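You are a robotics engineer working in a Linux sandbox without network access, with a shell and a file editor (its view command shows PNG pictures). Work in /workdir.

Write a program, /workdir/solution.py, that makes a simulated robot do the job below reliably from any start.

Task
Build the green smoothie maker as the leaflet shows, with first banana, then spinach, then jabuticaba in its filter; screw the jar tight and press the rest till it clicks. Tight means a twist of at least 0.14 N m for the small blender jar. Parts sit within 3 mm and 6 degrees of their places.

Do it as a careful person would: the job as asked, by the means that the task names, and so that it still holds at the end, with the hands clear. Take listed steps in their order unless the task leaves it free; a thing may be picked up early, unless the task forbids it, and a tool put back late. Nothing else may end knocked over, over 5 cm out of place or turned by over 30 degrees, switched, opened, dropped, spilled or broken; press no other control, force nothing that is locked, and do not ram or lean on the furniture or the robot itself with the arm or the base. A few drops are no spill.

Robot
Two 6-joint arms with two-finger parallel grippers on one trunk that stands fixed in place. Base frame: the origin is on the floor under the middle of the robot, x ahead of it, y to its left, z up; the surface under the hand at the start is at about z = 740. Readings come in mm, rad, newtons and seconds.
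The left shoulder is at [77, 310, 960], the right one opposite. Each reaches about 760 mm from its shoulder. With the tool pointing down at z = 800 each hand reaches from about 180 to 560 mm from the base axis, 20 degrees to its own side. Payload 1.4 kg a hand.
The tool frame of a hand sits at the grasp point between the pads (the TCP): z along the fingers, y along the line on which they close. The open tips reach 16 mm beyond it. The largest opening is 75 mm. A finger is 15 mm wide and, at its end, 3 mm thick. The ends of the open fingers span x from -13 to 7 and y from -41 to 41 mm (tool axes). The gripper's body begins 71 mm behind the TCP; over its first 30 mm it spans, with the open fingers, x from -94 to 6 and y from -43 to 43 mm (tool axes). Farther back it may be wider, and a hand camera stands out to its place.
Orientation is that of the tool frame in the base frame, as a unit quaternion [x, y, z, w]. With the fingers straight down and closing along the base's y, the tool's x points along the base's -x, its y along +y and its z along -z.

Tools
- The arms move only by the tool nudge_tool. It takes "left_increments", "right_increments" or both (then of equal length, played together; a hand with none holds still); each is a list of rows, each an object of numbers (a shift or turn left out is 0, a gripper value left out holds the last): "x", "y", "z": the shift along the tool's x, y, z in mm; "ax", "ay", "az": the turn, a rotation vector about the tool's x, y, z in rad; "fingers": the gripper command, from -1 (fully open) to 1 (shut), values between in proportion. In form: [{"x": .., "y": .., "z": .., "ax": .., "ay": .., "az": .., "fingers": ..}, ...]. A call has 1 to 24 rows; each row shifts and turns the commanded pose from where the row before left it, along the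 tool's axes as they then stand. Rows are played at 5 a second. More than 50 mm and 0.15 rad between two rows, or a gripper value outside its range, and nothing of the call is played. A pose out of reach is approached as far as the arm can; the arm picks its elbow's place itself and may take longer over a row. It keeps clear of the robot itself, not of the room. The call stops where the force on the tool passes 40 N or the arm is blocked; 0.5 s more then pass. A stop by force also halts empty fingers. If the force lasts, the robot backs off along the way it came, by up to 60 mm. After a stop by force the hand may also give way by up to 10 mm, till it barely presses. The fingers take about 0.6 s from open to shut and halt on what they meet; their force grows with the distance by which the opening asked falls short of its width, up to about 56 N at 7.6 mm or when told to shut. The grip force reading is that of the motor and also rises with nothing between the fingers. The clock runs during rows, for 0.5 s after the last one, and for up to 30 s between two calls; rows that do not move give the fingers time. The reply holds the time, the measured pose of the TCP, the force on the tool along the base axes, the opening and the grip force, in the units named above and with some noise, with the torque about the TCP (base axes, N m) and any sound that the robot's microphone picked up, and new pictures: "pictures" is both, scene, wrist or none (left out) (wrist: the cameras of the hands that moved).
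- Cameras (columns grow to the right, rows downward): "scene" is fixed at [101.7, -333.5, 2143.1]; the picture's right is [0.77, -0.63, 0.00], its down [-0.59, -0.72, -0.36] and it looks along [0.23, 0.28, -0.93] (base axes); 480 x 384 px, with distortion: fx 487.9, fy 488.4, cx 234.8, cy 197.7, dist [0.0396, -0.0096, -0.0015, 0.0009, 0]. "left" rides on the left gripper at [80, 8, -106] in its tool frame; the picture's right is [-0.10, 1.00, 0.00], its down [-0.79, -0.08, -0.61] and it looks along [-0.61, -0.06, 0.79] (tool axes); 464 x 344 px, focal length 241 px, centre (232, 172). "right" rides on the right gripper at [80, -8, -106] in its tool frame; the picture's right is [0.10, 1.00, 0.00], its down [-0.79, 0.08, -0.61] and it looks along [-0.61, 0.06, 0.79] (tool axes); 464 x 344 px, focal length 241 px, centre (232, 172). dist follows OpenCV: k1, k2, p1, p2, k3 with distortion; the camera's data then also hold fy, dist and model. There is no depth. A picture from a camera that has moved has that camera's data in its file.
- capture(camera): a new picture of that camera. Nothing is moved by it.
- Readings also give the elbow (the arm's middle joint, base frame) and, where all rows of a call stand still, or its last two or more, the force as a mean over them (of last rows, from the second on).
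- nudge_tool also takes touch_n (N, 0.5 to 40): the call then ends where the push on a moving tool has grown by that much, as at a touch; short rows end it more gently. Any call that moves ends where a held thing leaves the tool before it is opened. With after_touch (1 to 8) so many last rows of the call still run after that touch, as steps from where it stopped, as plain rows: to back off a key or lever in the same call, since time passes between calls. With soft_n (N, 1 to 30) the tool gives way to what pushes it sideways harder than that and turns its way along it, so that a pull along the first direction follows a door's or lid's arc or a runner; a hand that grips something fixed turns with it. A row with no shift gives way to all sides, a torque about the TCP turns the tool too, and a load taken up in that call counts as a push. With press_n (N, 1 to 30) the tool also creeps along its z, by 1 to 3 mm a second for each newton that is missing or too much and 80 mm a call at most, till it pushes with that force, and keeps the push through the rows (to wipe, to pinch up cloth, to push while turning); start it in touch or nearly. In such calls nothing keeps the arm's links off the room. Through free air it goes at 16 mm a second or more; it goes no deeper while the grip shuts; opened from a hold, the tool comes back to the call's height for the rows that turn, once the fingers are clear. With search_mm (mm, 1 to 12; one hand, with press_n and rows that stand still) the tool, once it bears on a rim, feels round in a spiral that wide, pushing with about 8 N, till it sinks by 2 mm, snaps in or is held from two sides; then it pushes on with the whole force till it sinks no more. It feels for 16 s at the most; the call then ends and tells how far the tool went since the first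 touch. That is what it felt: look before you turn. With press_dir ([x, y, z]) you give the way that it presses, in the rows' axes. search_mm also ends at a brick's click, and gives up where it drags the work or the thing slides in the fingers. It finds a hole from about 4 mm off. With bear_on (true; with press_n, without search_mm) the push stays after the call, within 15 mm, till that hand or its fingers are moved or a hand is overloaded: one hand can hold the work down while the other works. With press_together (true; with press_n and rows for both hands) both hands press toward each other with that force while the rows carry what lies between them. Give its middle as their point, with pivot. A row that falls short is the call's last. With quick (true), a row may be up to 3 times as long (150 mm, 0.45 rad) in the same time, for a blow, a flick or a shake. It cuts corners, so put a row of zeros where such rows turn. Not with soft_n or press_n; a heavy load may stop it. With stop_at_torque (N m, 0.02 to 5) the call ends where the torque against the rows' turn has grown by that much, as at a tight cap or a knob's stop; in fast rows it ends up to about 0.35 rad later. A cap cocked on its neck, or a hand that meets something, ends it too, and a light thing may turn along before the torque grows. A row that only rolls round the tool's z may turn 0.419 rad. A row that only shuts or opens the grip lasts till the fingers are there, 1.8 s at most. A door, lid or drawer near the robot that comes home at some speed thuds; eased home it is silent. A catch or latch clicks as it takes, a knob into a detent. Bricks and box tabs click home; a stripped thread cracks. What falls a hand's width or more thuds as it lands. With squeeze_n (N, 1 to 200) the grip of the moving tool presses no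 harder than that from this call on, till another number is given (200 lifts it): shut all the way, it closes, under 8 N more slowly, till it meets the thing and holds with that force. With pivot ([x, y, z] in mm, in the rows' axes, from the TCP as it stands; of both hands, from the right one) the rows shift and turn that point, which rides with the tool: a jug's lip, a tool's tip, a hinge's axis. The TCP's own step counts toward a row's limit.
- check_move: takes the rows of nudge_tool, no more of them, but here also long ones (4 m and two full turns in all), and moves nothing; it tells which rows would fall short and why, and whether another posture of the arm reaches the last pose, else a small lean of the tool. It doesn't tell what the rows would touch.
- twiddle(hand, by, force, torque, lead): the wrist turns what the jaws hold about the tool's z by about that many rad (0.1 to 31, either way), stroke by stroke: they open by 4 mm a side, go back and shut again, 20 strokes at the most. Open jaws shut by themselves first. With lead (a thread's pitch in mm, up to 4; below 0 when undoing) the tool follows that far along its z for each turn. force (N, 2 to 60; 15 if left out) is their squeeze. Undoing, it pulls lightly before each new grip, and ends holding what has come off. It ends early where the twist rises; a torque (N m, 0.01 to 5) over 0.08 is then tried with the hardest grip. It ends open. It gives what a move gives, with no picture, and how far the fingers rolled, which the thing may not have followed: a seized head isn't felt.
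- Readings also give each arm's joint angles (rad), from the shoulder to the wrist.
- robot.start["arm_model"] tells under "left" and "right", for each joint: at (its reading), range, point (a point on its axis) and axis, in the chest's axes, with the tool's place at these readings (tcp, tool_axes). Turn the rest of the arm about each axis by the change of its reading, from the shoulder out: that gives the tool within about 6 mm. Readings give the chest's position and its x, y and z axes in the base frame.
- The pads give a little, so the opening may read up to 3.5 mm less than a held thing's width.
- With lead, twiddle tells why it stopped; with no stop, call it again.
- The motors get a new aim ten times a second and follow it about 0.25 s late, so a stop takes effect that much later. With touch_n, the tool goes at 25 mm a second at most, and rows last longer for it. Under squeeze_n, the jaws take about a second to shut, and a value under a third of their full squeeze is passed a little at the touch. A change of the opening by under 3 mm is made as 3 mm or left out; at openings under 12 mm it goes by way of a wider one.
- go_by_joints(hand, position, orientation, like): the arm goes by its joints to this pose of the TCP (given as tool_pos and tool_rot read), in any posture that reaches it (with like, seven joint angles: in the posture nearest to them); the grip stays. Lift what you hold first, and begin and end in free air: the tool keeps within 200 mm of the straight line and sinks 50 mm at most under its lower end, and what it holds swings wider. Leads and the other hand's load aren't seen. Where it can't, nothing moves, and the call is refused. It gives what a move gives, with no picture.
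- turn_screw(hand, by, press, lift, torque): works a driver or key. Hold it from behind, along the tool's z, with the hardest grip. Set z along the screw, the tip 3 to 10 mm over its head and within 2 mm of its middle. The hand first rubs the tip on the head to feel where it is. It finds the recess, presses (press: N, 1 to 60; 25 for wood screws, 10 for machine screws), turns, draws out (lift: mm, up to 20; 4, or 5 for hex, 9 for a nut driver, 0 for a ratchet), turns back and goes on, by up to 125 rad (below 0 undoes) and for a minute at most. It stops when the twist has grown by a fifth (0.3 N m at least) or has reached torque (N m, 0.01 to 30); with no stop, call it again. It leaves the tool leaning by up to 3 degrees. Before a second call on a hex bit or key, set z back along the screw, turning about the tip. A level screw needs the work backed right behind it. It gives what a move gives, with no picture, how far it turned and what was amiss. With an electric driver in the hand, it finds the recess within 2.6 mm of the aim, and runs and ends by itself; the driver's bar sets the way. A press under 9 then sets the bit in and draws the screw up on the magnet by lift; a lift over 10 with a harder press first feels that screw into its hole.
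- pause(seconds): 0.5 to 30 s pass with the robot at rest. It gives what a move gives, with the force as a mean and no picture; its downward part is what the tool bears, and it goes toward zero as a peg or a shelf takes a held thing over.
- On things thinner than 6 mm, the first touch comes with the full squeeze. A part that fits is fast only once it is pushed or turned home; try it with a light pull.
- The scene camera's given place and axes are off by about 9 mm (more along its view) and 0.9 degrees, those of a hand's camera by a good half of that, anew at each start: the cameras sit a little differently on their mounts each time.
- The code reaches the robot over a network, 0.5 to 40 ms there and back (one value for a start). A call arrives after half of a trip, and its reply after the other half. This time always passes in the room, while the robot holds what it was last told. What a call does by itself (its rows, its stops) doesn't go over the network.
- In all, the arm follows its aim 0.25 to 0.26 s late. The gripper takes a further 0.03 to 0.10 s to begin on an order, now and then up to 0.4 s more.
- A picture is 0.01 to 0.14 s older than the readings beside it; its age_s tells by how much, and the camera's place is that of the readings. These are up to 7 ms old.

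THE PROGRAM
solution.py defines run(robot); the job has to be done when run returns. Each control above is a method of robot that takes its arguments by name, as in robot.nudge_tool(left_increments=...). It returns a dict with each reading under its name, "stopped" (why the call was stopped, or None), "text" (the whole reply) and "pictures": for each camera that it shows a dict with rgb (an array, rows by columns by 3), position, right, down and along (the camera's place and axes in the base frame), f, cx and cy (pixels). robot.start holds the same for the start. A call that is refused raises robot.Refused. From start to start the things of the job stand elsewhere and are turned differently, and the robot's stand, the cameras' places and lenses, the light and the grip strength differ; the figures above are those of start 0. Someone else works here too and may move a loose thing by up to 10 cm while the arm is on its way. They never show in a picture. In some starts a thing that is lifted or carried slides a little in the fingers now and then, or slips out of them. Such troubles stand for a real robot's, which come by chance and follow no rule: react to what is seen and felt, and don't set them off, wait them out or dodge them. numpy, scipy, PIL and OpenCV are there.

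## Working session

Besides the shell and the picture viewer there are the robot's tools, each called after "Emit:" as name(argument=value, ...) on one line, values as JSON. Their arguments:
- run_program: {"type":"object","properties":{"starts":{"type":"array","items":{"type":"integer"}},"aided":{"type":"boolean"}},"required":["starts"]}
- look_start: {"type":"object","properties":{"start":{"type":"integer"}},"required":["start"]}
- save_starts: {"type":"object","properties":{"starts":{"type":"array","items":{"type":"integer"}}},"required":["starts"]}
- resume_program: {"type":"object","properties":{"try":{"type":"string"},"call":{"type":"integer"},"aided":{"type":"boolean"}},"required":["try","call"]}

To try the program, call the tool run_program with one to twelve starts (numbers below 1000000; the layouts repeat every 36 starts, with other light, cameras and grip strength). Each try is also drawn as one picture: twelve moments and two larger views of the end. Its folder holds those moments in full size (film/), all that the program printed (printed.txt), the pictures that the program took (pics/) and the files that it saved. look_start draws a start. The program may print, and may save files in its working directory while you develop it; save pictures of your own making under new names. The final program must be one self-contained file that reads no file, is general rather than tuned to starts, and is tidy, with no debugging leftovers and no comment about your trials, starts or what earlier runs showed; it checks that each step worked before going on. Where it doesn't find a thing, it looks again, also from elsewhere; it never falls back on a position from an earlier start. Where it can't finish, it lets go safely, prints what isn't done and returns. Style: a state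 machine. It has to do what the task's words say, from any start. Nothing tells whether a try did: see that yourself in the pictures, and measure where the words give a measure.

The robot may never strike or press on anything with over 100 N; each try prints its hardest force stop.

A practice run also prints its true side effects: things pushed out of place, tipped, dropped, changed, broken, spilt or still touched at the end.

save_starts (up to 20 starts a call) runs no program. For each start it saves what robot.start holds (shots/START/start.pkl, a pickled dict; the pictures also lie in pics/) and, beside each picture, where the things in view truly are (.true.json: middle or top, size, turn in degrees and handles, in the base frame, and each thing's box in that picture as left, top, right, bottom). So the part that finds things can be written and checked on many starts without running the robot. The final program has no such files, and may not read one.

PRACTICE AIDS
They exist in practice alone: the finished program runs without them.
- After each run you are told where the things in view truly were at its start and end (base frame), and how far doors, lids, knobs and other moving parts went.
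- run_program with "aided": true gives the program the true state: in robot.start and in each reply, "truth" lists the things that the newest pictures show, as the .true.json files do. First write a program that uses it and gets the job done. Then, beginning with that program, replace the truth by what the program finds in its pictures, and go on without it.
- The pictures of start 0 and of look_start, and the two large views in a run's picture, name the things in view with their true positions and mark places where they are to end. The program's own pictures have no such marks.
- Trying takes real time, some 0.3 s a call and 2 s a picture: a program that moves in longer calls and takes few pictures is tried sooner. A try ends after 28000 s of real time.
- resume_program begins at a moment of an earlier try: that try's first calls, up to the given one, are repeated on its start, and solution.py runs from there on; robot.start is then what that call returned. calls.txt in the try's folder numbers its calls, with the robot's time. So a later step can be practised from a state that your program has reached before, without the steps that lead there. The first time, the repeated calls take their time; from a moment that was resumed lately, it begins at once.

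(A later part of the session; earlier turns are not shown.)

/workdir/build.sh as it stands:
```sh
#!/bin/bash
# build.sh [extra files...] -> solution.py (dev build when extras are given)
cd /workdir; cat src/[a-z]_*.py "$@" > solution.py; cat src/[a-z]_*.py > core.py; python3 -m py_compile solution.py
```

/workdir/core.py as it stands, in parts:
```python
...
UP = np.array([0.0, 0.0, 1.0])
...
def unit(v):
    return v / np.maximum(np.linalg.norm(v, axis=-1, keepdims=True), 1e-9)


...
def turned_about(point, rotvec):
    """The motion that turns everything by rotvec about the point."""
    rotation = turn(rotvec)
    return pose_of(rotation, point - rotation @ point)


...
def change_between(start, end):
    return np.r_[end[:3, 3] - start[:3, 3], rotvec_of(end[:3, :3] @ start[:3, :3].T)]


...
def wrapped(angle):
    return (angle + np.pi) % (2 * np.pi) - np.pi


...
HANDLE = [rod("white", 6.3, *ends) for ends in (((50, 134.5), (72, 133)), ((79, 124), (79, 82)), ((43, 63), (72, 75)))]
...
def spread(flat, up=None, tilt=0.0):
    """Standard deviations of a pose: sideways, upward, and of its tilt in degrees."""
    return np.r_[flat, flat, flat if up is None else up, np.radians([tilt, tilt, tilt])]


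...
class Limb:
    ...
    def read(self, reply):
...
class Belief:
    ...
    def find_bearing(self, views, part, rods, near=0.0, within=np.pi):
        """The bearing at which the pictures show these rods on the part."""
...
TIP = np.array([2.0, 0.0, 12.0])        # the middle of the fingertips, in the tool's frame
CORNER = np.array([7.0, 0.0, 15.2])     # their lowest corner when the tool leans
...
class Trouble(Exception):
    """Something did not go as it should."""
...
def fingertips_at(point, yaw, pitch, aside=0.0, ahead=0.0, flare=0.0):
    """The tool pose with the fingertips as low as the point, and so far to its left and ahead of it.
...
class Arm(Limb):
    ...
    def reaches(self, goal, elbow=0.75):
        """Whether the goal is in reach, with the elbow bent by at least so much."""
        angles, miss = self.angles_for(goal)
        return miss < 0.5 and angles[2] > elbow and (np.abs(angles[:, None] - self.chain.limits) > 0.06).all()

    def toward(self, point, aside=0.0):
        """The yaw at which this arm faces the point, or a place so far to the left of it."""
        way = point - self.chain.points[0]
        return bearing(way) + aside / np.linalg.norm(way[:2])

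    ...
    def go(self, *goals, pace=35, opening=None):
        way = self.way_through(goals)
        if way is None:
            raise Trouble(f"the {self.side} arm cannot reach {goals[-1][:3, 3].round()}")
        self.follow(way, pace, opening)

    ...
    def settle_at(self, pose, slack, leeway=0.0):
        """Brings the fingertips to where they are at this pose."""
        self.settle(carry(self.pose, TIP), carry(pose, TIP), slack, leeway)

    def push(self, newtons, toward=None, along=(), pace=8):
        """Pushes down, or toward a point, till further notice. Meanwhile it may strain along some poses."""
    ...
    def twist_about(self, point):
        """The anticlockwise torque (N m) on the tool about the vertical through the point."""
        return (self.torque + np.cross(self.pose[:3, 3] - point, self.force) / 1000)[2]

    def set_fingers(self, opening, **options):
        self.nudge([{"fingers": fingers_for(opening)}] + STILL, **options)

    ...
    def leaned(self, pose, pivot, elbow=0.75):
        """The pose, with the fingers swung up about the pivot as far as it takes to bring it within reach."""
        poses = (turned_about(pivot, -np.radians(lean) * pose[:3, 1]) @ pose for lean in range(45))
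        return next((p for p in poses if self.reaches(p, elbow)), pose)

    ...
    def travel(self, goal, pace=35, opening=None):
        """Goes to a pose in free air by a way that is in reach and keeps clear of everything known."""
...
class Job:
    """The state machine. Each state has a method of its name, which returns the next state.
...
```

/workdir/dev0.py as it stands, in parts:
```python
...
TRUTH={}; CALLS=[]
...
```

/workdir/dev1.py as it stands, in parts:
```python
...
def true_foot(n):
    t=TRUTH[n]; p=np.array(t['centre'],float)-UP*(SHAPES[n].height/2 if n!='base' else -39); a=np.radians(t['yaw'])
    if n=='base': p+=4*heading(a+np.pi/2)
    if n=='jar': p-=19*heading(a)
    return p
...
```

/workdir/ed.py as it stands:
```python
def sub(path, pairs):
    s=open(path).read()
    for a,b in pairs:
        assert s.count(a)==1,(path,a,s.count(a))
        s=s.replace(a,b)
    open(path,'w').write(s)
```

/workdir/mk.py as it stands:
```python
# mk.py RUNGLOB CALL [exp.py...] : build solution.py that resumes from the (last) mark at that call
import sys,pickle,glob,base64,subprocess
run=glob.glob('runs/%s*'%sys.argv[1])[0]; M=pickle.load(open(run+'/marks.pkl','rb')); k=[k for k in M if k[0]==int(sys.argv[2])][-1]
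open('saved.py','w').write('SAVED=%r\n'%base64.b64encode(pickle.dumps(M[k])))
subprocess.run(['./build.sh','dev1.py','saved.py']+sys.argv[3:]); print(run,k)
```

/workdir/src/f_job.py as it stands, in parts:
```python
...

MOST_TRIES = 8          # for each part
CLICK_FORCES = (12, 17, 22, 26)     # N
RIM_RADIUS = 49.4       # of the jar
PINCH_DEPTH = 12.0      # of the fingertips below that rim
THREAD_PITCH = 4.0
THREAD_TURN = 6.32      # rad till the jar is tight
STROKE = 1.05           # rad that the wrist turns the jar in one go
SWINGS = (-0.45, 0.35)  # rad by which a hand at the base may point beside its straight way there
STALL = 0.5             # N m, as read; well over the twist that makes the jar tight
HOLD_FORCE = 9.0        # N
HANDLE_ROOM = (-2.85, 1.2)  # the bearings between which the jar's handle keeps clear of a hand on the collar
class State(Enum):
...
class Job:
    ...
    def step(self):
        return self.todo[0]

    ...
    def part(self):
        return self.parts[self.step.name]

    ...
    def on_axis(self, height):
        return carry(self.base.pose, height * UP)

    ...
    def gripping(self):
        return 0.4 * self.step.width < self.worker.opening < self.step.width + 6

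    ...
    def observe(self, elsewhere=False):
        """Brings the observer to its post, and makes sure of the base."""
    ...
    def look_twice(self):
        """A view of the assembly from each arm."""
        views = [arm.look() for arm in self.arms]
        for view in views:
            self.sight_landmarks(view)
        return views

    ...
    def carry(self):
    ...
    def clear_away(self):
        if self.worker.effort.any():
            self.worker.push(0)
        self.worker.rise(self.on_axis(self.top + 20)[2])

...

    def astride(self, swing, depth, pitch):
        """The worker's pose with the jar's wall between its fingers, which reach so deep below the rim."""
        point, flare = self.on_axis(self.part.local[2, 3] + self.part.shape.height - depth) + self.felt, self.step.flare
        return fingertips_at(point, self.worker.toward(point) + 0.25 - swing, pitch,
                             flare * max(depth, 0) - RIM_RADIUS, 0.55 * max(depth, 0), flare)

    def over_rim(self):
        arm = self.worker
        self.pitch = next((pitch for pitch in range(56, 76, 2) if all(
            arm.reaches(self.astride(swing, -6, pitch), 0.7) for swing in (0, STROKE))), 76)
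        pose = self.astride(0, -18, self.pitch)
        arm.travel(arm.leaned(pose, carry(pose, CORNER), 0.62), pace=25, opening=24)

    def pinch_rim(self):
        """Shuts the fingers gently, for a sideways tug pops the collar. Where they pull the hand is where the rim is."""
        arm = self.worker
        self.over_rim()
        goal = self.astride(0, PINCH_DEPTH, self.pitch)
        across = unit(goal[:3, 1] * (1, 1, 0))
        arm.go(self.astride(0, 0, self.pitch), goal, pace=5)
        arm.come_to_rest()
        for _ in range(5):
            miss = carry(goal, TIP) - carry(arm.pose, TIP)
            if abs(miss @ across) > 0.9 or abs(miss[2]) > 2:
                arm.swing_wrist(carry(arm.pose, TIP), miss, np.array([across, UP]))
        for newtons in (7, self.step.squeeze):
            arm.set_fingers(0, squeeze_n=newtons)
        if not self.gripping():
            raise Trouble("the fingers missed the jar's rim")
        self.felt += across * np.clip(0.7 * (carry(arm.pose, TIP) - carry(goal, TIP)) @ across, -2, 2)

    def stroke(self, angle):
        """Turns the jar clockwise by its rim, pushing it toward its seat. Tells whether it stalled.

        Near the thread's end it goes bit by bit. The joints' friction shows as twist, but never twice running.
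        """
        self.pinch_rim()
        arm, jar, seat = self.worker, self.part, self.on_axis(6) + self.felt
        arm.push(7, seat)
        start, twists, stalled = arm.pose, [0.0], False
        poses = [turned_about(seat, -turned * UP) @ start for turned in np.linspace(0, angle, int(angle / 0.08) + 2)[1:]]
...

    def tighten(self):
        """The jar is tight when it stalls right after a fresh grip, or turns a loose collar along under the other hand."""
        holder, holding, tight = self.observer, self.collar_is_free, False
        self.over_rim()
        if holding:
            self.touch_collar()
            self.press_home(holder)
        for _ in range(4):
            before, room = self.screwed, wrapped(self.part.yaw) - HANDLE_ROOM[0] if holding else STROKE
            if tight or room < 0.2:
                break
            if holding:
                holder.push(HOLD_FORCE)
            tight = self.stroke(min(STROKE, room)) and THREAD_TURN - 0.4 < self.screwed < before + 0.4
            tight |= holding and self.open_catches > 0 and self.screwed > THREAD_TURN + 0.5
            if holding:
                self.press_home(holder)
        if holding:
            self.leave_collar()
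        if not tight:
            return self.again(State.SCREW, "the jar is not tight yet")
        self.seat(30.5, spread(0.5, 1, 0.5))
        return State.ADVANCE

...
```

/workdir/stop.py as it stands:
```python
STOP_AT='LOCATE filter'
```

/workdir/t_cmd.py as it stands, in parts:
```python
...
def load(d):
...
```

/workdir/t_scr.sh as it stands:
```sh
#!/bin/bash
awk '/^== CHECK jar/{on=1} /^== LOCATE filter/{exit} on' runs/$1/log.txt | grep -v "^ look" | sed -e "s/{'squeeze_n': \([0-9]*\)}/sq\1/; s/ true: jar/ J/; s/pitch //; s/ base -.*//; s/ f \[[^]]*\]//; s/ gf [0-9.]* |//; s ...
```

```bash
cd /workdir && for s in 16 17 18 19 20 21 22 23; do echo "-- $s"; ./t_scr.sh 051_start$s 110 | grep -E "stroke|^screw|^tighten|^==" ; done
```

```text
-- 16
== CHECK jar #404 try0
== SCREW jar #406 try0
screw: the right arm fell short: stopped in row 9 (right hand): the arm was blocked (hand on something outside
== RECOVER jar #415 try1
== CHECK jar #416 try1
== SCREW jar #418 try1
 stroke 60 56 felt [-1.1 1.1] screwed 59 handle -177 stalled 0 J -179.0 tilt 0 36.0 coll -135.0 8.0
 stroke 60 56 felt [-1.1 1.1] screwed 118 handle 124 stalled 0 J 123.0 tilt 0 35.0 coll -136.0 8.0
 stroke 60 56 felt [-1. 1.] screwed 177 handle 65 stalled 0 J 63.0 tilt 0 34.0 coll -137.0 8.0
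 stroke 60 56 felt [-1.4 1.4] screwed 236 handle 7 stalled 0 J 3.0 tilt 0 34.0 coll -139.0 8.0
 stroke 60 56 felt [-2. 2.] screwed 295 handle -53 stalled 0 J -57.0 tilt 0 33.0 coll -141.0 8.0
== TIGHTEN jar #498 try1
 stroke 60 56 felt [-1.8 1.8] screwed 355 handle -112 stalled 0 J -113.0 tilt 0 31.0 coll -137.0 6.0
 stroke 51 56 felt [-2. 2.] screwed 374 handle -131 stalled 1 J -125.0 tilt 0 31.0 coll -137.0 6.0
== ADVANCE jar #567 try1
-- 17
== CHECK jar #350 try0
== SCREW jar #352 try0
 stroke 60 56 felt [-1.5 1.3] screwed 58 handle -145 stalled 0 J -126.0 tilt 18 16.0 coll -132.0 -1.0
 stroke 60 56 felt [-1.7 1.4] screwed 118 handle 155 stalled 0 J 166.0 tilt 0 35.0 coll -139.0 8.0
 stroke 60 56 felt [-1.7 1.4] screwed 177 handle 96 stalled 0 J 106.0 tilt 0 35.0 coll -141.0 8.0
 stroke 60 56 felt [-2.3 1.9] screwed 237 handle 36 stalled 0 J 38.0 tilt 0 34.0 coll -146.0 8.0
 stroke 60 56 felt [-1.7 1.4] screwed 297 handle -24 stalled 0 J -24.0 tilt 0 33.0 coll -148.0 8.0
== TIGHTEN jar #446 try0
 stroke 60 56 felt [-2.1 1.7] screwed 356 handle -83 stalled 0 J -89.0 tilt 0 31.0 coll -149.0 6.0
 stroke 60 56 felt [-2.5 2.1] screwed 376 handle -103 stalled 1 J -101.0 tilt 0 31.0 coll -149.0 6.0
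== ADVANCE jar #516 try0
-- 18
== CHECK jar #360 try0
== SCREW jar #362 try0
 stroke 60 58 felt [-0.3 0.3] screwed 59 handle -153 stalled 0 J -149.0 tilt 0 35.0 coll -123.0 6.0
 stroke 60 58 felt [-1.3 1. ] screwed 118 handle 147 stalled 0 J 146.0 tilt 0 34.0 coll -125.0 6.0
 stroke 60 58 felt [-1. 0.8] screwed 178 handle 88 stalled 0 J 86.0 tilt 0 33.0 coll -125.0 6.0
 stroke 60 58 felt [0.1 -0.1] screwed 237 handle 29 stalled 0 J 21.0 tilt 0 33.0 coll -127.0 8.0
 stroke 60 58 felt [0.6 -0.5] screwed 296 handle -30 stalled 0 J -41.0 tilt 0 33.0 coll -128.0 8.0
== TIGHTEN jar #464 try0
 stroke 60 58 felt [-0.6 0.5] screwed 347 handle -81 stalled 1 J -88.0 tilt 0 31.0 coll -128.0 6.0
tighten: the fingers missed the jar's rim
== RECOVER jar #511 try1
== SCREW jar #520 try1
== TIGHTEN jar #523 try1
tighten: the right arm fell short: stopped in row 5 (right hand): the held thing left the tool; 
== RECOVER jar #549 try2
== SCREW jar #558 try2
== TIGHTEN jar #561 try2
tighten: the right arm fell short: stopped in row 7 (right hand): the held thing left the tool; 
== RECOVER jar #592 try3
== SCREW jar #600 try3
== TIGHTEN jar #603 try3
tighten: the fingers missed the jar's rim
== RECOVER jar #634 try4
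== SCREW jar #642 try4
== TIGHTEN jar #645 try4
tighten: the left arm fell short: stopped in row 11 (left hand): the arm was blocked (hand on something outsid
== RECOVER jar #658 try5
== SCREW jar #663 try5
== TIGHTEN jar #666 try5
 stroke 60 58 felt [-2.1 1.8] screwed 353 handle -99 stalled 1 J -92.0 tilt 0 31.0 coll -128.0 6.0
== ADVANCE jar #705 try5
-- 19
== CHECK jar #309 try0
== SCREW jar #311 try0
 stroke 60 56 felt [-0.9 0.8] screwed 60 handle -162 stalled 0 J -158.0 tilt 0 35.0 coll -125.0 6.0
 stroke 60 56 felt [-0.7 0.5] screwed 119 handle 139 stalled 0 J 136.0 tilt 0 34.0 coll -126.0 6.0
 stroke 60 56 felt [-0.8 0.7] screwed 179 handle 79 stalled 0 J 75.0 tilt 0 33.0 coll -127.0 6.0
 stroke 60 56 felt [-0.7 0.6] screwed 239 handle 19 stalled 0 J 11.0 tilt 0 33.0 coll -128.0 8.0
 stroke 60 56 felt [-1.2 1. ] screwed 298 handle -40 stalled 0 J -51.0 tilt 0 32.0 coll -131.0 8.0
== TIGHTEN jar #385 try0
 stroke 60 56 felt [-2.2 1.9] screwed 349 handle -91 stalled 1 J -101.0 tilt 0 31.0 coll -132.0 6.0
 stroke 60 56 felt [-1.6 1.3] screwed 360 handle -102 stalled 1 J -101.0 tilt 0 31.0 coll -132.0 6.0
== ADVANCE jar #445 try0
-- 20
== CHECK jar #309 try0
== REGRIP jar #311 try1
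== CARRY jar #323 try1
== INSERT jar #333 try1
== RELEASE jar #338 try1
== CHECK jar #342 try1
== SCREW jar #344 try1
screw: the fingers missed the jar's rim
== RECOVER jar #364 try2
== CHECK jar #367 try2
== SCREW jar #369 try2
 stroke 60 58 felt [0.3 -0.3] screwed 59 handle -145 stalled 0 J -143.0 tilt 0 36.0 coll -120.0 8.0
 stroke 60 58 felt [0.1 -0.1] screwed 118 handle 156 stalled 0 J 159.0 tilt 0 35.0 coll -120.0 8.0
 stroke 60 58 felt [0.3 -0.3] screwed 177 handle 96 stalled 0 J 98.0 tilt 0 34.0 coll -123.0 8.0
 stroke 60 58 felt [0.1 -0.1] screwed 236 handle 38 stalled 0 J 34.0 tilt 0 34.0 coll -125.0 8.0
 stroke 60 58 felt [-0.1 0.1] screwed 296 handle -22 stalled 0 J -26.0 tilt 0 33.0 coll -128.0 8.0
== TIGHTEN jar #480 try2
tighten: the fingers missed the jar's rim
== RECOVER jar #514 try3
== SCREW jar #523 try3
 stroke 4 58 felt [-0.7 0.6] screwed 299 handle -25 stalled 0 J -34.0 tilt 0 32.0 coll -128.0 6.0
== TIGHTEN jar #547 try3
 stroke 60 58 felt [-0.7 0.6] screwed 358 handle -84 stalled 0 J -92.0 tilt 0 31.0 coll -128.0 6.0
 stroke 60 56 felt [-1. 1.] screwed 372 handle -98 stalled 1 J -95.0 tilt 0 31.0 coll -129.0 6.0
== ADVANCE jar #619 try3
-- 21
== CHECK jar #494 try0
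== SCREW jar #496 try0
screw: the fingers missed the jar's rim
== RECOVER jar #504 try1
== CHECK jar #508 try1
== SCREW jar #512 try1
screw: the fingers missed the jar's rim
== RECOVER jar #527 try2
== CHECK jar #531 try2
== SCREW jar #542 try2
screw: the right arm fell short: stopped in row 9 (right hand): the arm was blocked (hand on something outside
== RECOVER jar #552 try3
== CHECK jar #553 try3
== SCREW jar #555 try3
 stroke 60 56 felt [-0.4 0.3] screwed 59 handle 177 stalled 0 J -153.0 tilt 0 36.0 coll -96.0 8.0
 stroke 60 56 felt [-1.1 0.9] screwed 119 handle 118 stalled 0 J 145.0 tilt 0 35.0 coll -99.0 8.0
 stroke 60 56 felt [-0.2 0.2] screwed 177 handle 59 stalled 0 J 81.0 tilt 0 34.0 coll -101.0 8.0
 stroke 60 56 felt [-0.1 0.1] screwed 236 handle 0 stalled 0 J 19.0 tilt 0 33.0 coll -103.0 8.0
 stroke 60 56 felt [-0.2 0.2] screwed 295 handle -59 stalled 0 J -44.0 tilt 0 33.0 coll -105.0 8.0
== TIGHTEN jar #636 try3
tighten: the right arm fell short: row 1 (row 1: the arm can't take that pose from this posture; short by 0.0 
== RECOVER jar #677 try4
== SCREW jar #684 try4
== TIGHTEN jar #687 try4
 stroke 60 56 felt [-1.9 1.7] screwed 356 handle -99 stalled 1 J -95.0 tilt 0 31.0 coll -105.0 6.0
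== ADVANCE jar #722 try4
-- 22
== CHECK jar #312 try0
== SCREW jar #314 try0
screw: the fingers missed the jar's rim
== RECOVER jar #322 try1
== CHECK jar #326 try1
== SCREW jar #328 try1
 stroke 60 60 felt [-0.8 0.6] screwed 60 handle -151 stalled 0 J -144.0 tilt 0 35.0 coll -123.0 6.0
 stroke 60 60 felt [-2.1 1.8] screwed 119 handle 150 stalled 0 J 145.0 tilt 0 35.0 coll -127.0 8.0
 stroke 60 60 felt [-2.7 2.2] screwed 179 handle 90 stalled 0 J 81.0 tilt 0 34.0 coll -130.0 8.0
 stroke 60 60 felt [-3. 2.5] screwed 238 handle 30 stalled 0 J 17.0 tilt 0 33.0 coll -133.0 8.0
 stroke 60 60 felt [-2.8 2.3] screwed 298 handle -29 stalled 0 J -46.0 tilt 0 33.0 coll -136.0 8.0
== TIGHTEN jar #437 try1
 stroke 60 60 felt [-1.9 1.6] screwed 356 handle -88 stalled 1 J -97.0 tilt 0 31.0 coll -137.0 6.0
 stroke 60 60 felt [-2.3 1.9] screwed 363 handle -94 stalled 1 J -97.0 tilt 0 31.0 coll -137.0 6.0
== ADVANCE jar #503 try1
-- 23
== CHECK jar #423 try0
== SCREW jar #425 try0
 stroke 60 56 felt [0. -0.] screwed 59 handle -106 stalled 0 J -110.0 tilt 0 34.0 coll -127.0 6.0
 stroke 60 56 felt [-0.1 0.1] screwed 118 handle -165 stalled 0 J -169.0 tilt 0 34.0 coll -127.0 6.0
 stroke 60 56 felt [-0.3 0.2] screwed 177 handle 136 stalled 0 J 127.0 tilt 0 34.0 coll -128.0 8.0
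 stroke 60 56 felt [0.4 -0.3] screwed 237 handle 77 stalled 0 J 67.0 tilt 0 33.0 coll -129.0 8.0
 stroke 60 56 felt [0.7 -0.6] screwed 296 handle 18 stalled 0 J 7.0 tilt 0 33.0 coll -131.0 8.0
== TIGHTEN jar #519 try0
 stroke 60 56 felt [0.6 -0.5] screwed 355 handle -41 stalled 0 J -52.0 tilt 0 31.0 coll -131.0 6.0
 stroke 60 56 felt [0.2 -0.1] screwed 364 handle -50 stalled 1 J -54.0 tilt 0 31.0 coll -132.0 6.0
== ADVANCE jar #589 try0
```

```bash
cd /workdir && sed -n 1,60p mock.py | cut -c1-220
```

```text
# mock.py start... [-v] : dry-runs the state machine on an ideal robot with ideal sight
import sys,pickle,json,numpy as np,os,time
from scipy.spatial.transform import Rotation
def ups(fr):
    while fr: yield fr; fr=fr.f_back
def trial(n,verbose,move=None):
    G={'__name__':'builtins'}; exec(compile(''.join(open(f).read() for f in ['/workdir/core.py','/workdir/dev1.py']),'sol','exec'),G); G['DRY']=True
    class Mock:
        Refused=type('Refused',(Exception,),{})
        def __init__(s):
            s.start=st=pickle.load(open('/workdir/shots/%d/start.pkl'%n,'rb')); s.t=0; s.near=(999,''); s.gap={}
            st['truth']=json.load(open('/workdir/shots/%d/pics/000_scene.true.json'%n))['things']
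            for t in st['truth']:
                if move and t['name']=='green motor base': t['centre'][0]+=move[0]; t['centre'][1]+=move[1]
            s.ch={k:G['Chain'](st['arm_model'][k],np.array(st['chest position'])) for k in G['SIDES']}; s.q={k:c.home.copy() for k,c in s.ch.items()}; s.w={k:75. for k in s.q}
            s.aim={k:s.ch[k].forward(s.q[k])[0] for k in s.q}
        def reply(s):
            o={'t':s.t,'stopped':None,'text':'','pictures':s.start['pictures']}; job=G['DEV']['job']
            for a in job.arms:
                k=a.side; q=s.q[k]-a.lead(s.q[k],s.eff.get(k,np.zeros(3)))
                T=s.ch[k].forward(q)[0]; o.update({k+'_tool_pos':T[:3,3].round(1),k+'_tool_rot':Rotation.from_matrix(T[:3,:3]).as_quat(),k+'_joint angles':np.insert(q,2,0),k+'_grip_width':s.w[k],k+'_gripper_force':0,k+'_
            return o
        eff={}
        def turning(s):
            fr=next((x for x in ups(sys._getframe(1)) if x.f_code.co_name=='stroke' and 'twists' in x.f_locals),None)
            return .075*len(fr.f_locals['twists']) if fr else 0
        def nudge_tool(s,**kw):
            job=G['DEV']['job']; fr=sys._getframe(3); fn=fr.f_code.co_name
            for a in job.arms:
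                k=a.side
                for r in kw.get(k+'_increments',[]):
                    d=np.array([r.get(a,0) for a in('x','y','z','ax','ay','az')]); assert np.linalg.norm(d[:3])<=50 and np.linalg.norm(d[3:])<=.15,d
                    s.aim[k]=s.aim[k]@G['displaced'](np.eye(4),d); s.q[k],miss=s.ch[k].solve(s.aim[k],s.q[k],0); s.t+=.2
                    if 'fingers' in r: s.w[k]=max((1-r['fingers'])*37.5,job.step.width if 'squeeze_n' in kw else 0)
                    key='%s %s'%(job.state.name,job.todo[0].name if job.todo else '')
                    if fn=='follow' and any(x.f_code.co_name=='travel' for x in ups(fr)) and job.base.found and not a.effort.any():
                        c=a.clearance(s.aim[k]); s.gap[key]=min(s.gap.get(key,999),c)
                    dd=np.linalg.norm(s.aim['left'][:3,3]-s.aim['right'][:3,3])
                    if fn=='follow' and dd<s.near[0]: s.near=(dd,key)
                if fn=='push' and k+'_increments' in kw: s.eff={**s.eff,k:fr.f_locals['force']}
            s.t+=.5; o=s.reply()
            if fn=='press' and fr.f_locals['newtons']>15: o['heard']='snap'
            if job.todo and '-p' in sys.argv and (job.state.name=='RELEASE' and job.step.name in('pad','gasket','filter','lid','cap') or job.state.name=='SCREW') and 'pop' not in job.belief.sounds: o['heard']='pop'
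            return o
        def capture(s,camera):
            o=s.reply(); o['pictures']={camera:dict(s.start['pictures'][camera],rgb=np.full((344,464,3),120,np.uint8))}; return o
    G['Arm'].STICTION=np.zeros(6); G['Limb'].BACKLASH=np.zeros(6)
    G['fit_mount']=lambda p,m,o:m
    G['Belief'].fit=lambda B,v,p,**k:G['Sighting'](np.zeros(6),np.zeros((6,6)),B.shown_share(v,p))
    G['Belief'].sight=lambda B,v,p,leeway=3:p.found and B.shown_share(v,p)>.2 and B.fit(v,p).share>0
    def search(B,views,p,h):
        if not views: return False
        old=p.local; B.put(p,G['pose_of'](position=G['true_foot'](p.name)*(1,1,0)+G['UP']*p.shape.rests_at),G['spread'](1))
        if max(B.shown_share(v,p) for v in views)>.6: return True
        p.local=old; return False
    G['Belief'].search=search
    G['Belief'].find_bearing=lambda B,views,p,rods,near=0,within=0: np.radians(G['TRUTH']['base']['yaw']-90) if p.name=='base' else near if p.carrier else np.radians(G['TRUTH']['jar']['yaw'])
    G['Picture'].darkening=lambda *a:.2
    r=Mock(); t0=time.time(); G['run'](r); O=G['OUT']
    if verbose: print('\n'.join(l[:170] for l in O if not l.startswith('  final')))
```

```bash
cd /workdir && cat > t_rimreach.py <<'E'
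import sys,pickle,json,numpy as np
exec(open('core.py').read()+open('dev1.py').read())
P=__builtins__.print
class R: pass
res={}
for n in range(36):
    r=R(); r.start=pickle.load(open('shots/%d/start.pkl'%n,'rb')); job=Job(r)
    TRUTH['base']=next(t for t in json.load(open('shots/%d/pics/000_scene.true.json'%n))['things'] if t['name']=='green motor base')
    b=true_foot('base'); arm=job.arms[1]; b[2]=832
    def astride(y,depth,pitch):
        point=b+(36+150-depth)*UP; return fingertips_at(point,arm.toward(point)+y,pitch,.093*max(depth,0)-49.4,.55*max(depth,0),.093)
    for y0,st,el in ((.25,1.05,.7),(.25,1.05,.85),(.13,.95,.85),(.13,.95,.95),(0,.95,.85),(0,.95,.95),(-.1,.9,.9)):
        res.setdefault((y0,st,el),[]).append(next((p for p in range(46,80,2) if all(arm.reaches(astride(y,-6,p),el) for y in (y0,y0-st))),80))
for k,v in res.items(): P(k,np.percentile(v,[0,25,50,75,90,100]))
E
python3 t_rimreach.py
```

```text
(0.25, 1.05, 0.7) [46.  49.5 52.  56.  58.  62. ]
(0.25, 1.05, 0.85) [46.  51.5 54.  58.  61.  64. ]
(0.13, 0.95, 0.85) [46.  49.5 52.  56.  57.  60. ]
(0.13, 0.95, 0.95) [46.  51.5 54.  58.  59.  64. ]
(0, 0.95, 0.85) [46.  49.5 53.  58.  61.  66. ]
(0, 0.95, 0.95) [46.  51.5 56.  60.5 65.  70. ]
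(-0.1, 0.9, 0.9) [46.  52.  57.  62.5 66.  70. ]
```

```bash
cd /workdir && python3 - <<'E'
from ed import sub
s=open('src/f_job.py').read()
a=s.index("    def astride(self"); b=s.index("    def tighten(self):")
new='''    def astride(self, swing, depth, pitch):
        """The worker's pose with the jar's wall between its fingers, which reach so deep below the rim."""
        point, flare = self.on_axis(self.part.local[2, 3] + self.part.shape.height - depth) + self.felt, self.step.flare
        return fingertips_at(point, self.worker.toward(point) + 0.13 - swing, pitch,
                             flare * max(depth, 0) - RIM_RADIUS + 1, 0.55 * max(depth, 0), flare)

    def over_rim(self):
        arm = self.worker
        self.pitch = next((pitch for pitch in range(54, 72, 2) if all(
            arm.reaches(self.astride(swing, -6, pitch), 0.95) for swing in (0, STROKE))), 72)
        pose = self.astride(0, -18, self.pitch)
        arm.travel(arm.leaned(pose, carry(pose, CORNER), 0.62), pace=25, opening=24)

    def pinch_rim(self):
        """Takes the jar's wall between the fingers. Where they pull the hand as they shut is where the wall is."""
        arm = self.worker
        self.over_rim()
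        arm.go(self.astride(0, 0, self.pitch), self.astride(0, PINCH_DEPTH - 2, self.pitch), pace=5)
        for _ in range(3):
            goal = self.astride(0, PINCH_DEPTH, self.pitch)
            arm.settle_at(goal, slack=1.3, leeway=1.0)
            arm.set_fingers(0, squeeze_n=self.step.squeeze)
            across, pulled = unit(goal[:3, 1] * (1, 1, 0)), carry(arm.pose, TIP) - carry(goal, TIP)
            self.felt = np.clip(self.felt + across * np.clip(0.5 * pulled @ across, -1.5, 1.5), -2.5, 2.5)
            if self.gripping() and pulled[2] < PINCH_DEPTH / 2:
                return
            arm.set_fingers(24)
        raise Trouble("the fingers missed the jar's rim")

    def stroke(self, angle):
        """Turns the jar clockwise by its rim, pushing it toward its seat. Tells whether it stalled.

        Near the thread's end it goes bit by bit. The joints' friction shows as twist, but never twice running.
        """
        self.pinch_rim()
        arm, jar, seat = self.worker, self.part, self.on_axis(6) + self.felt
        arm.push(7, seat)
        start, twists, stalled = arm.pose, [0.0], False
        poses = [turned_about(seat, -turned * UP) @ start for turned in np.linspace(0, angle, int(angle / 0.06) + 2)[1:]]
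        try:
            if self.screwed + angle < THREAD_TURN - 0.7:
                arm.push(7, seat, poses, pace=18)
            else:
                while poses and not stalled:
                    arm.push(7, seat, [poses.pop(0)])
                    twists.append(arm.twist_about(seat))
                    stalled = min(twists[-2:]) > STALL or twists[-1] > 2 * STALL
        finally:
            turned = -change_between(start, arm.pose)[5]
            jar.yaw, self.screwed = jar.yaw - turned, self.screwed + turned
            self.seat(self.step.seat - THREAD_PITCH * min(self.screwed / (2 * np.pi), 1), spread(0.7, 1, 0.5))
        arm.push(0)
        arm.set_fingers(24)
        self.clear_away()
        return stalled

    def screw(self):
        """Runs the jar down its thread, and leaves the handle where it has room to go on beside a hand on the collar."""
        self.observer, self.worker = self.arms
        self.observe()
        if self.screwed:
            self.part.yaw = self.belief.find_bearing(self.look_twice(), self.part, HANDLE, self.part.yaw, 0.5)
        to_go = max(THREAD_TURN - self.screwed, 0)
        angle = to_go - 1.1 if to_go > 1.3 else 0
        if not HANDLE_ROOM[0] + to_go - angle + 0.35 < wrapped(self.part.yaw - angle) < HANDLE_ROOM[1] - 0.2:
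            angle += (self.part.yaw - angle - HANDLE_ROOM[1] + 0.4) % (2 * np.pi)
        count = int(np.ceil(angle / STROKE))
        for _ in range(count):
            if self.stroke(angle / count):
                break
        return State.TIGHTEN

'''
open('src/f_job.py','w').write(s[:a]+new+s[b:])
sub('src/f_job.py',[("PINCH_DEPTH = 12.0 ","PINCH_DEPTH = 11.0 "),("STROKE = 1.05 ","STROKE = 0.95 "),("HOLD_FORCE = 9.0 ","HOLD_FORCE = 8.0 "),("MOST_TRIES = 8          #","MOST_TRIES = 10         #")])
sub('mock.py',[("return .075*len(","return .058*len(")])
E
./build.sh dev1.py && (python3 mock.py 16 & python3 mock.py 22; wait) 2>&1 | cut -c1-250 | tail; python3 mk.py 051_start18 356 stop.py
```

```text
16 [539. -20.] 30 30 32 34 32 52/0.44 40 44 24 24 48 48 | t795 calls 624 looks 228 arms 143 CARRY pad {}
22 [569.  63.] 28 28 30 32 30 62/0.31 54 56/0.50 24 24 46 52 | t799 calls 619 looks 228 arms 143 CARRY pad {}
runs/051_start18 (356, 'RELEASE jar')
```

Emit:
resume_program(try="051_start18", call=356, aided=true)

```text
start 18: the program ran to its end; ended at 831 s after 154 calls; force stops 0; side effects: none; picture: runs/055_start18/film.png
truly, at the start (base frame, mm): green motor base middle [548.0, 59.0, 793.0], turned -97.0 degrees; jar pad middle [467.0, 396.0, 758.0], turned -89.0 degrees; impeller plate middle [360.0, 368.0, 759.0], turned -89.0 degrees; gasket middle [471.0, 261.0, 757.0], turned -89.0 degrees; filter tube middle [473.0, -367.0, 817.0], turned -89.0 degrees; banana chunk middle [344.0, -200.0, 768.0], turned -89.0 degrees; frozen spinach ball middle [346.0, -285.0, 764.0], turned -89.0 degrees; frozen jabuticaba middle [348.0, -370.0, 763.0], turned -89.0 degrees; drive clutch middle [356.0, 233.0, 756.0], turned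 -89.0 degrees; jar collar middle [575.0, 399.0, 769.0], turned -89.0 degrees; small blender jar middle [550.0, -239.0, 823.0], turned -89.0 degrees; black jar lid middle [579.0, 264.0, 761.0], turned -89.0 degrees; filler cap middle [568.0, -365.0, 762.0], turned -89.0 degrees; beige fruit board middle [451.0, -283.0, 746.0], turned -89.0 degrees; grey draining board middle [469.0, 326.0, 747.0], turned -89.0 degrees
truly, at the end (base frame, mm): green motor base middle [547.0, 59.0, 793.0], turned -98.0 degrees; impeller plate middle [552.0, 57.0, 865.0], turned -139.0 degrees; gasket middle [552.0, 57.0, 860.0], turned -122.0 degrees; filter tube middle [473.0, -367.0, 817.0], turned -89.0 degrees; banana chunk middle [344.0, -200.0, 768.0], turned -89.0 degrees; frozen spinach ball middle [346.0, -285.0, 764.0], turned -89.0 degrees; frozen jabuticaba middle [348.0, -370.0, 763.0], turned -89.0 degrees; jar collar middle [551.0, 58.0, 859.0], turned -134.0 degrees; small blender jar middle [548.0, 39.0, 938.0], turned -98.0 degrees; black jar lid middle [579.0, 264.0, 761.0], turned -89.0 degrees; filler cap middle [568.0, -365.0, 762.0], turned -89.0 degrees; grey draining board middle [469.0, 326.0, 747.0], turned -89.0 degrees; blender leaflet middle [798.0, 252.0, 873.0], turned -91.0 degrees
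```

```bash
cd /workdir && ./t_scr.sh 055_start18 190
```

```text
== CHECK jar #361 try0
 jar est [-0.2 0.6 35.6] tilt 0.6 | err [0.4 1.2 -0.4] true tilt 0 yaw -88
== SCREW jar #363 try0
 settle [0. -2.5 -5.1] -> [-1.2 0.1 2.1] 4
 #372 r sq200 w 3.2 heard: pop
 stroke 50 60 felt [0. -0.] screwed 49 handle -143 stalled 0 J -142.0 tilt 0 36.0 coll -125.0 8.0
 settle [-1.4 -0.3 -4.9] -> [0. 0.1 -2.9] 1
 #385 r sq200 w 5.0 
 stroke 50 60 felt [0.2 -0.2] screwed 99 handle 167 stalled 0 J 166.0 tilt 0 35.0 coll -126.0 8.0
 settle [-0.5 -0.3 -2.9] -> [-0.5 -0.3 -2.9] 0
 #396 r sq200 w 5.0 
 stroke 50 60 felt [0.1 -0.1] screwed 148 handle 118 stalled 0 J 114.0 tilt 0 35.0 coll -127.0 8.0
 settle [-1.3 1.2 -6.4] -> [-0.6 0.9 1.4] 4
 #411 r sq200 w 3.6 
 stroke 50 60 felt [-0.4 0.5] screwed 197 handle 69 stalled 0 J 62.0 tilt 0 34.0 coll -129.0 8.0
 settle [-1.9 0.8 -2.6] -> [-0.6 0.6 -2.2] 6
 #428 r sq200 w 4.7 
 stroke 50 60 felt [-0.4 0.4] screwed 247 handle 19 stalled 0 J 9.0 tilt 0 33.0 coll -131.0 8.0
 settle [-2.3 0.2 -5.5] -> [1.1 -0.5 1. ] 1
 #440 r sq200 w 4.0 
 stroke 50 60 felt [-0.4 0.4] screwed 296 handle -30 stalled 0 J -45.0 tilt 0 33.0 coll -133.0 8.0
== TIGHTEN jar #447 try0
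 press 12 l
 press 17 l
 #462 l w 74.9 heard: snap
 press 22 l
 settle [-1.2 -1.7 0.3] -> [0.3 0.7 -1.6] 3
 #469 r sq200 w 4.7 .16 .13 .13 .14 .17 .18 .09 .22 .22 .17 .18 .19 .25 .18 .83 tw1.06
 stroke 54 60 felt [-1.4 1.5] screwed 348 handle -82 stalled 1 J -98.0 tilt 0 31.0 coll -134.0 6.0
 settle [-1.6 0.5 -3. ] -> [-0.2 -0.7 -0.7] 3
 #499 r sq200 w 4.3 .75 .93
 stroke 54 60 felt [-1.3 1.4] screwed 352 handle -86 stalled 1 J -98.0 tilt 0 31.0 coll -134.0 6.0
== ADVANCE jar #510 try0
```

```bash
cd /workdir && python3 - <<'E'
from ed import sub
sub('src/f_job.py',[("and THREAD_TURN - 0.4 < self.screwed","and THREAD_TURN - 0.6 < self.screwed")])
E
./build.sh dev1.py; mkdir -p old/v56; cp src/*.py old/v56/
```

```text
(no output)
```

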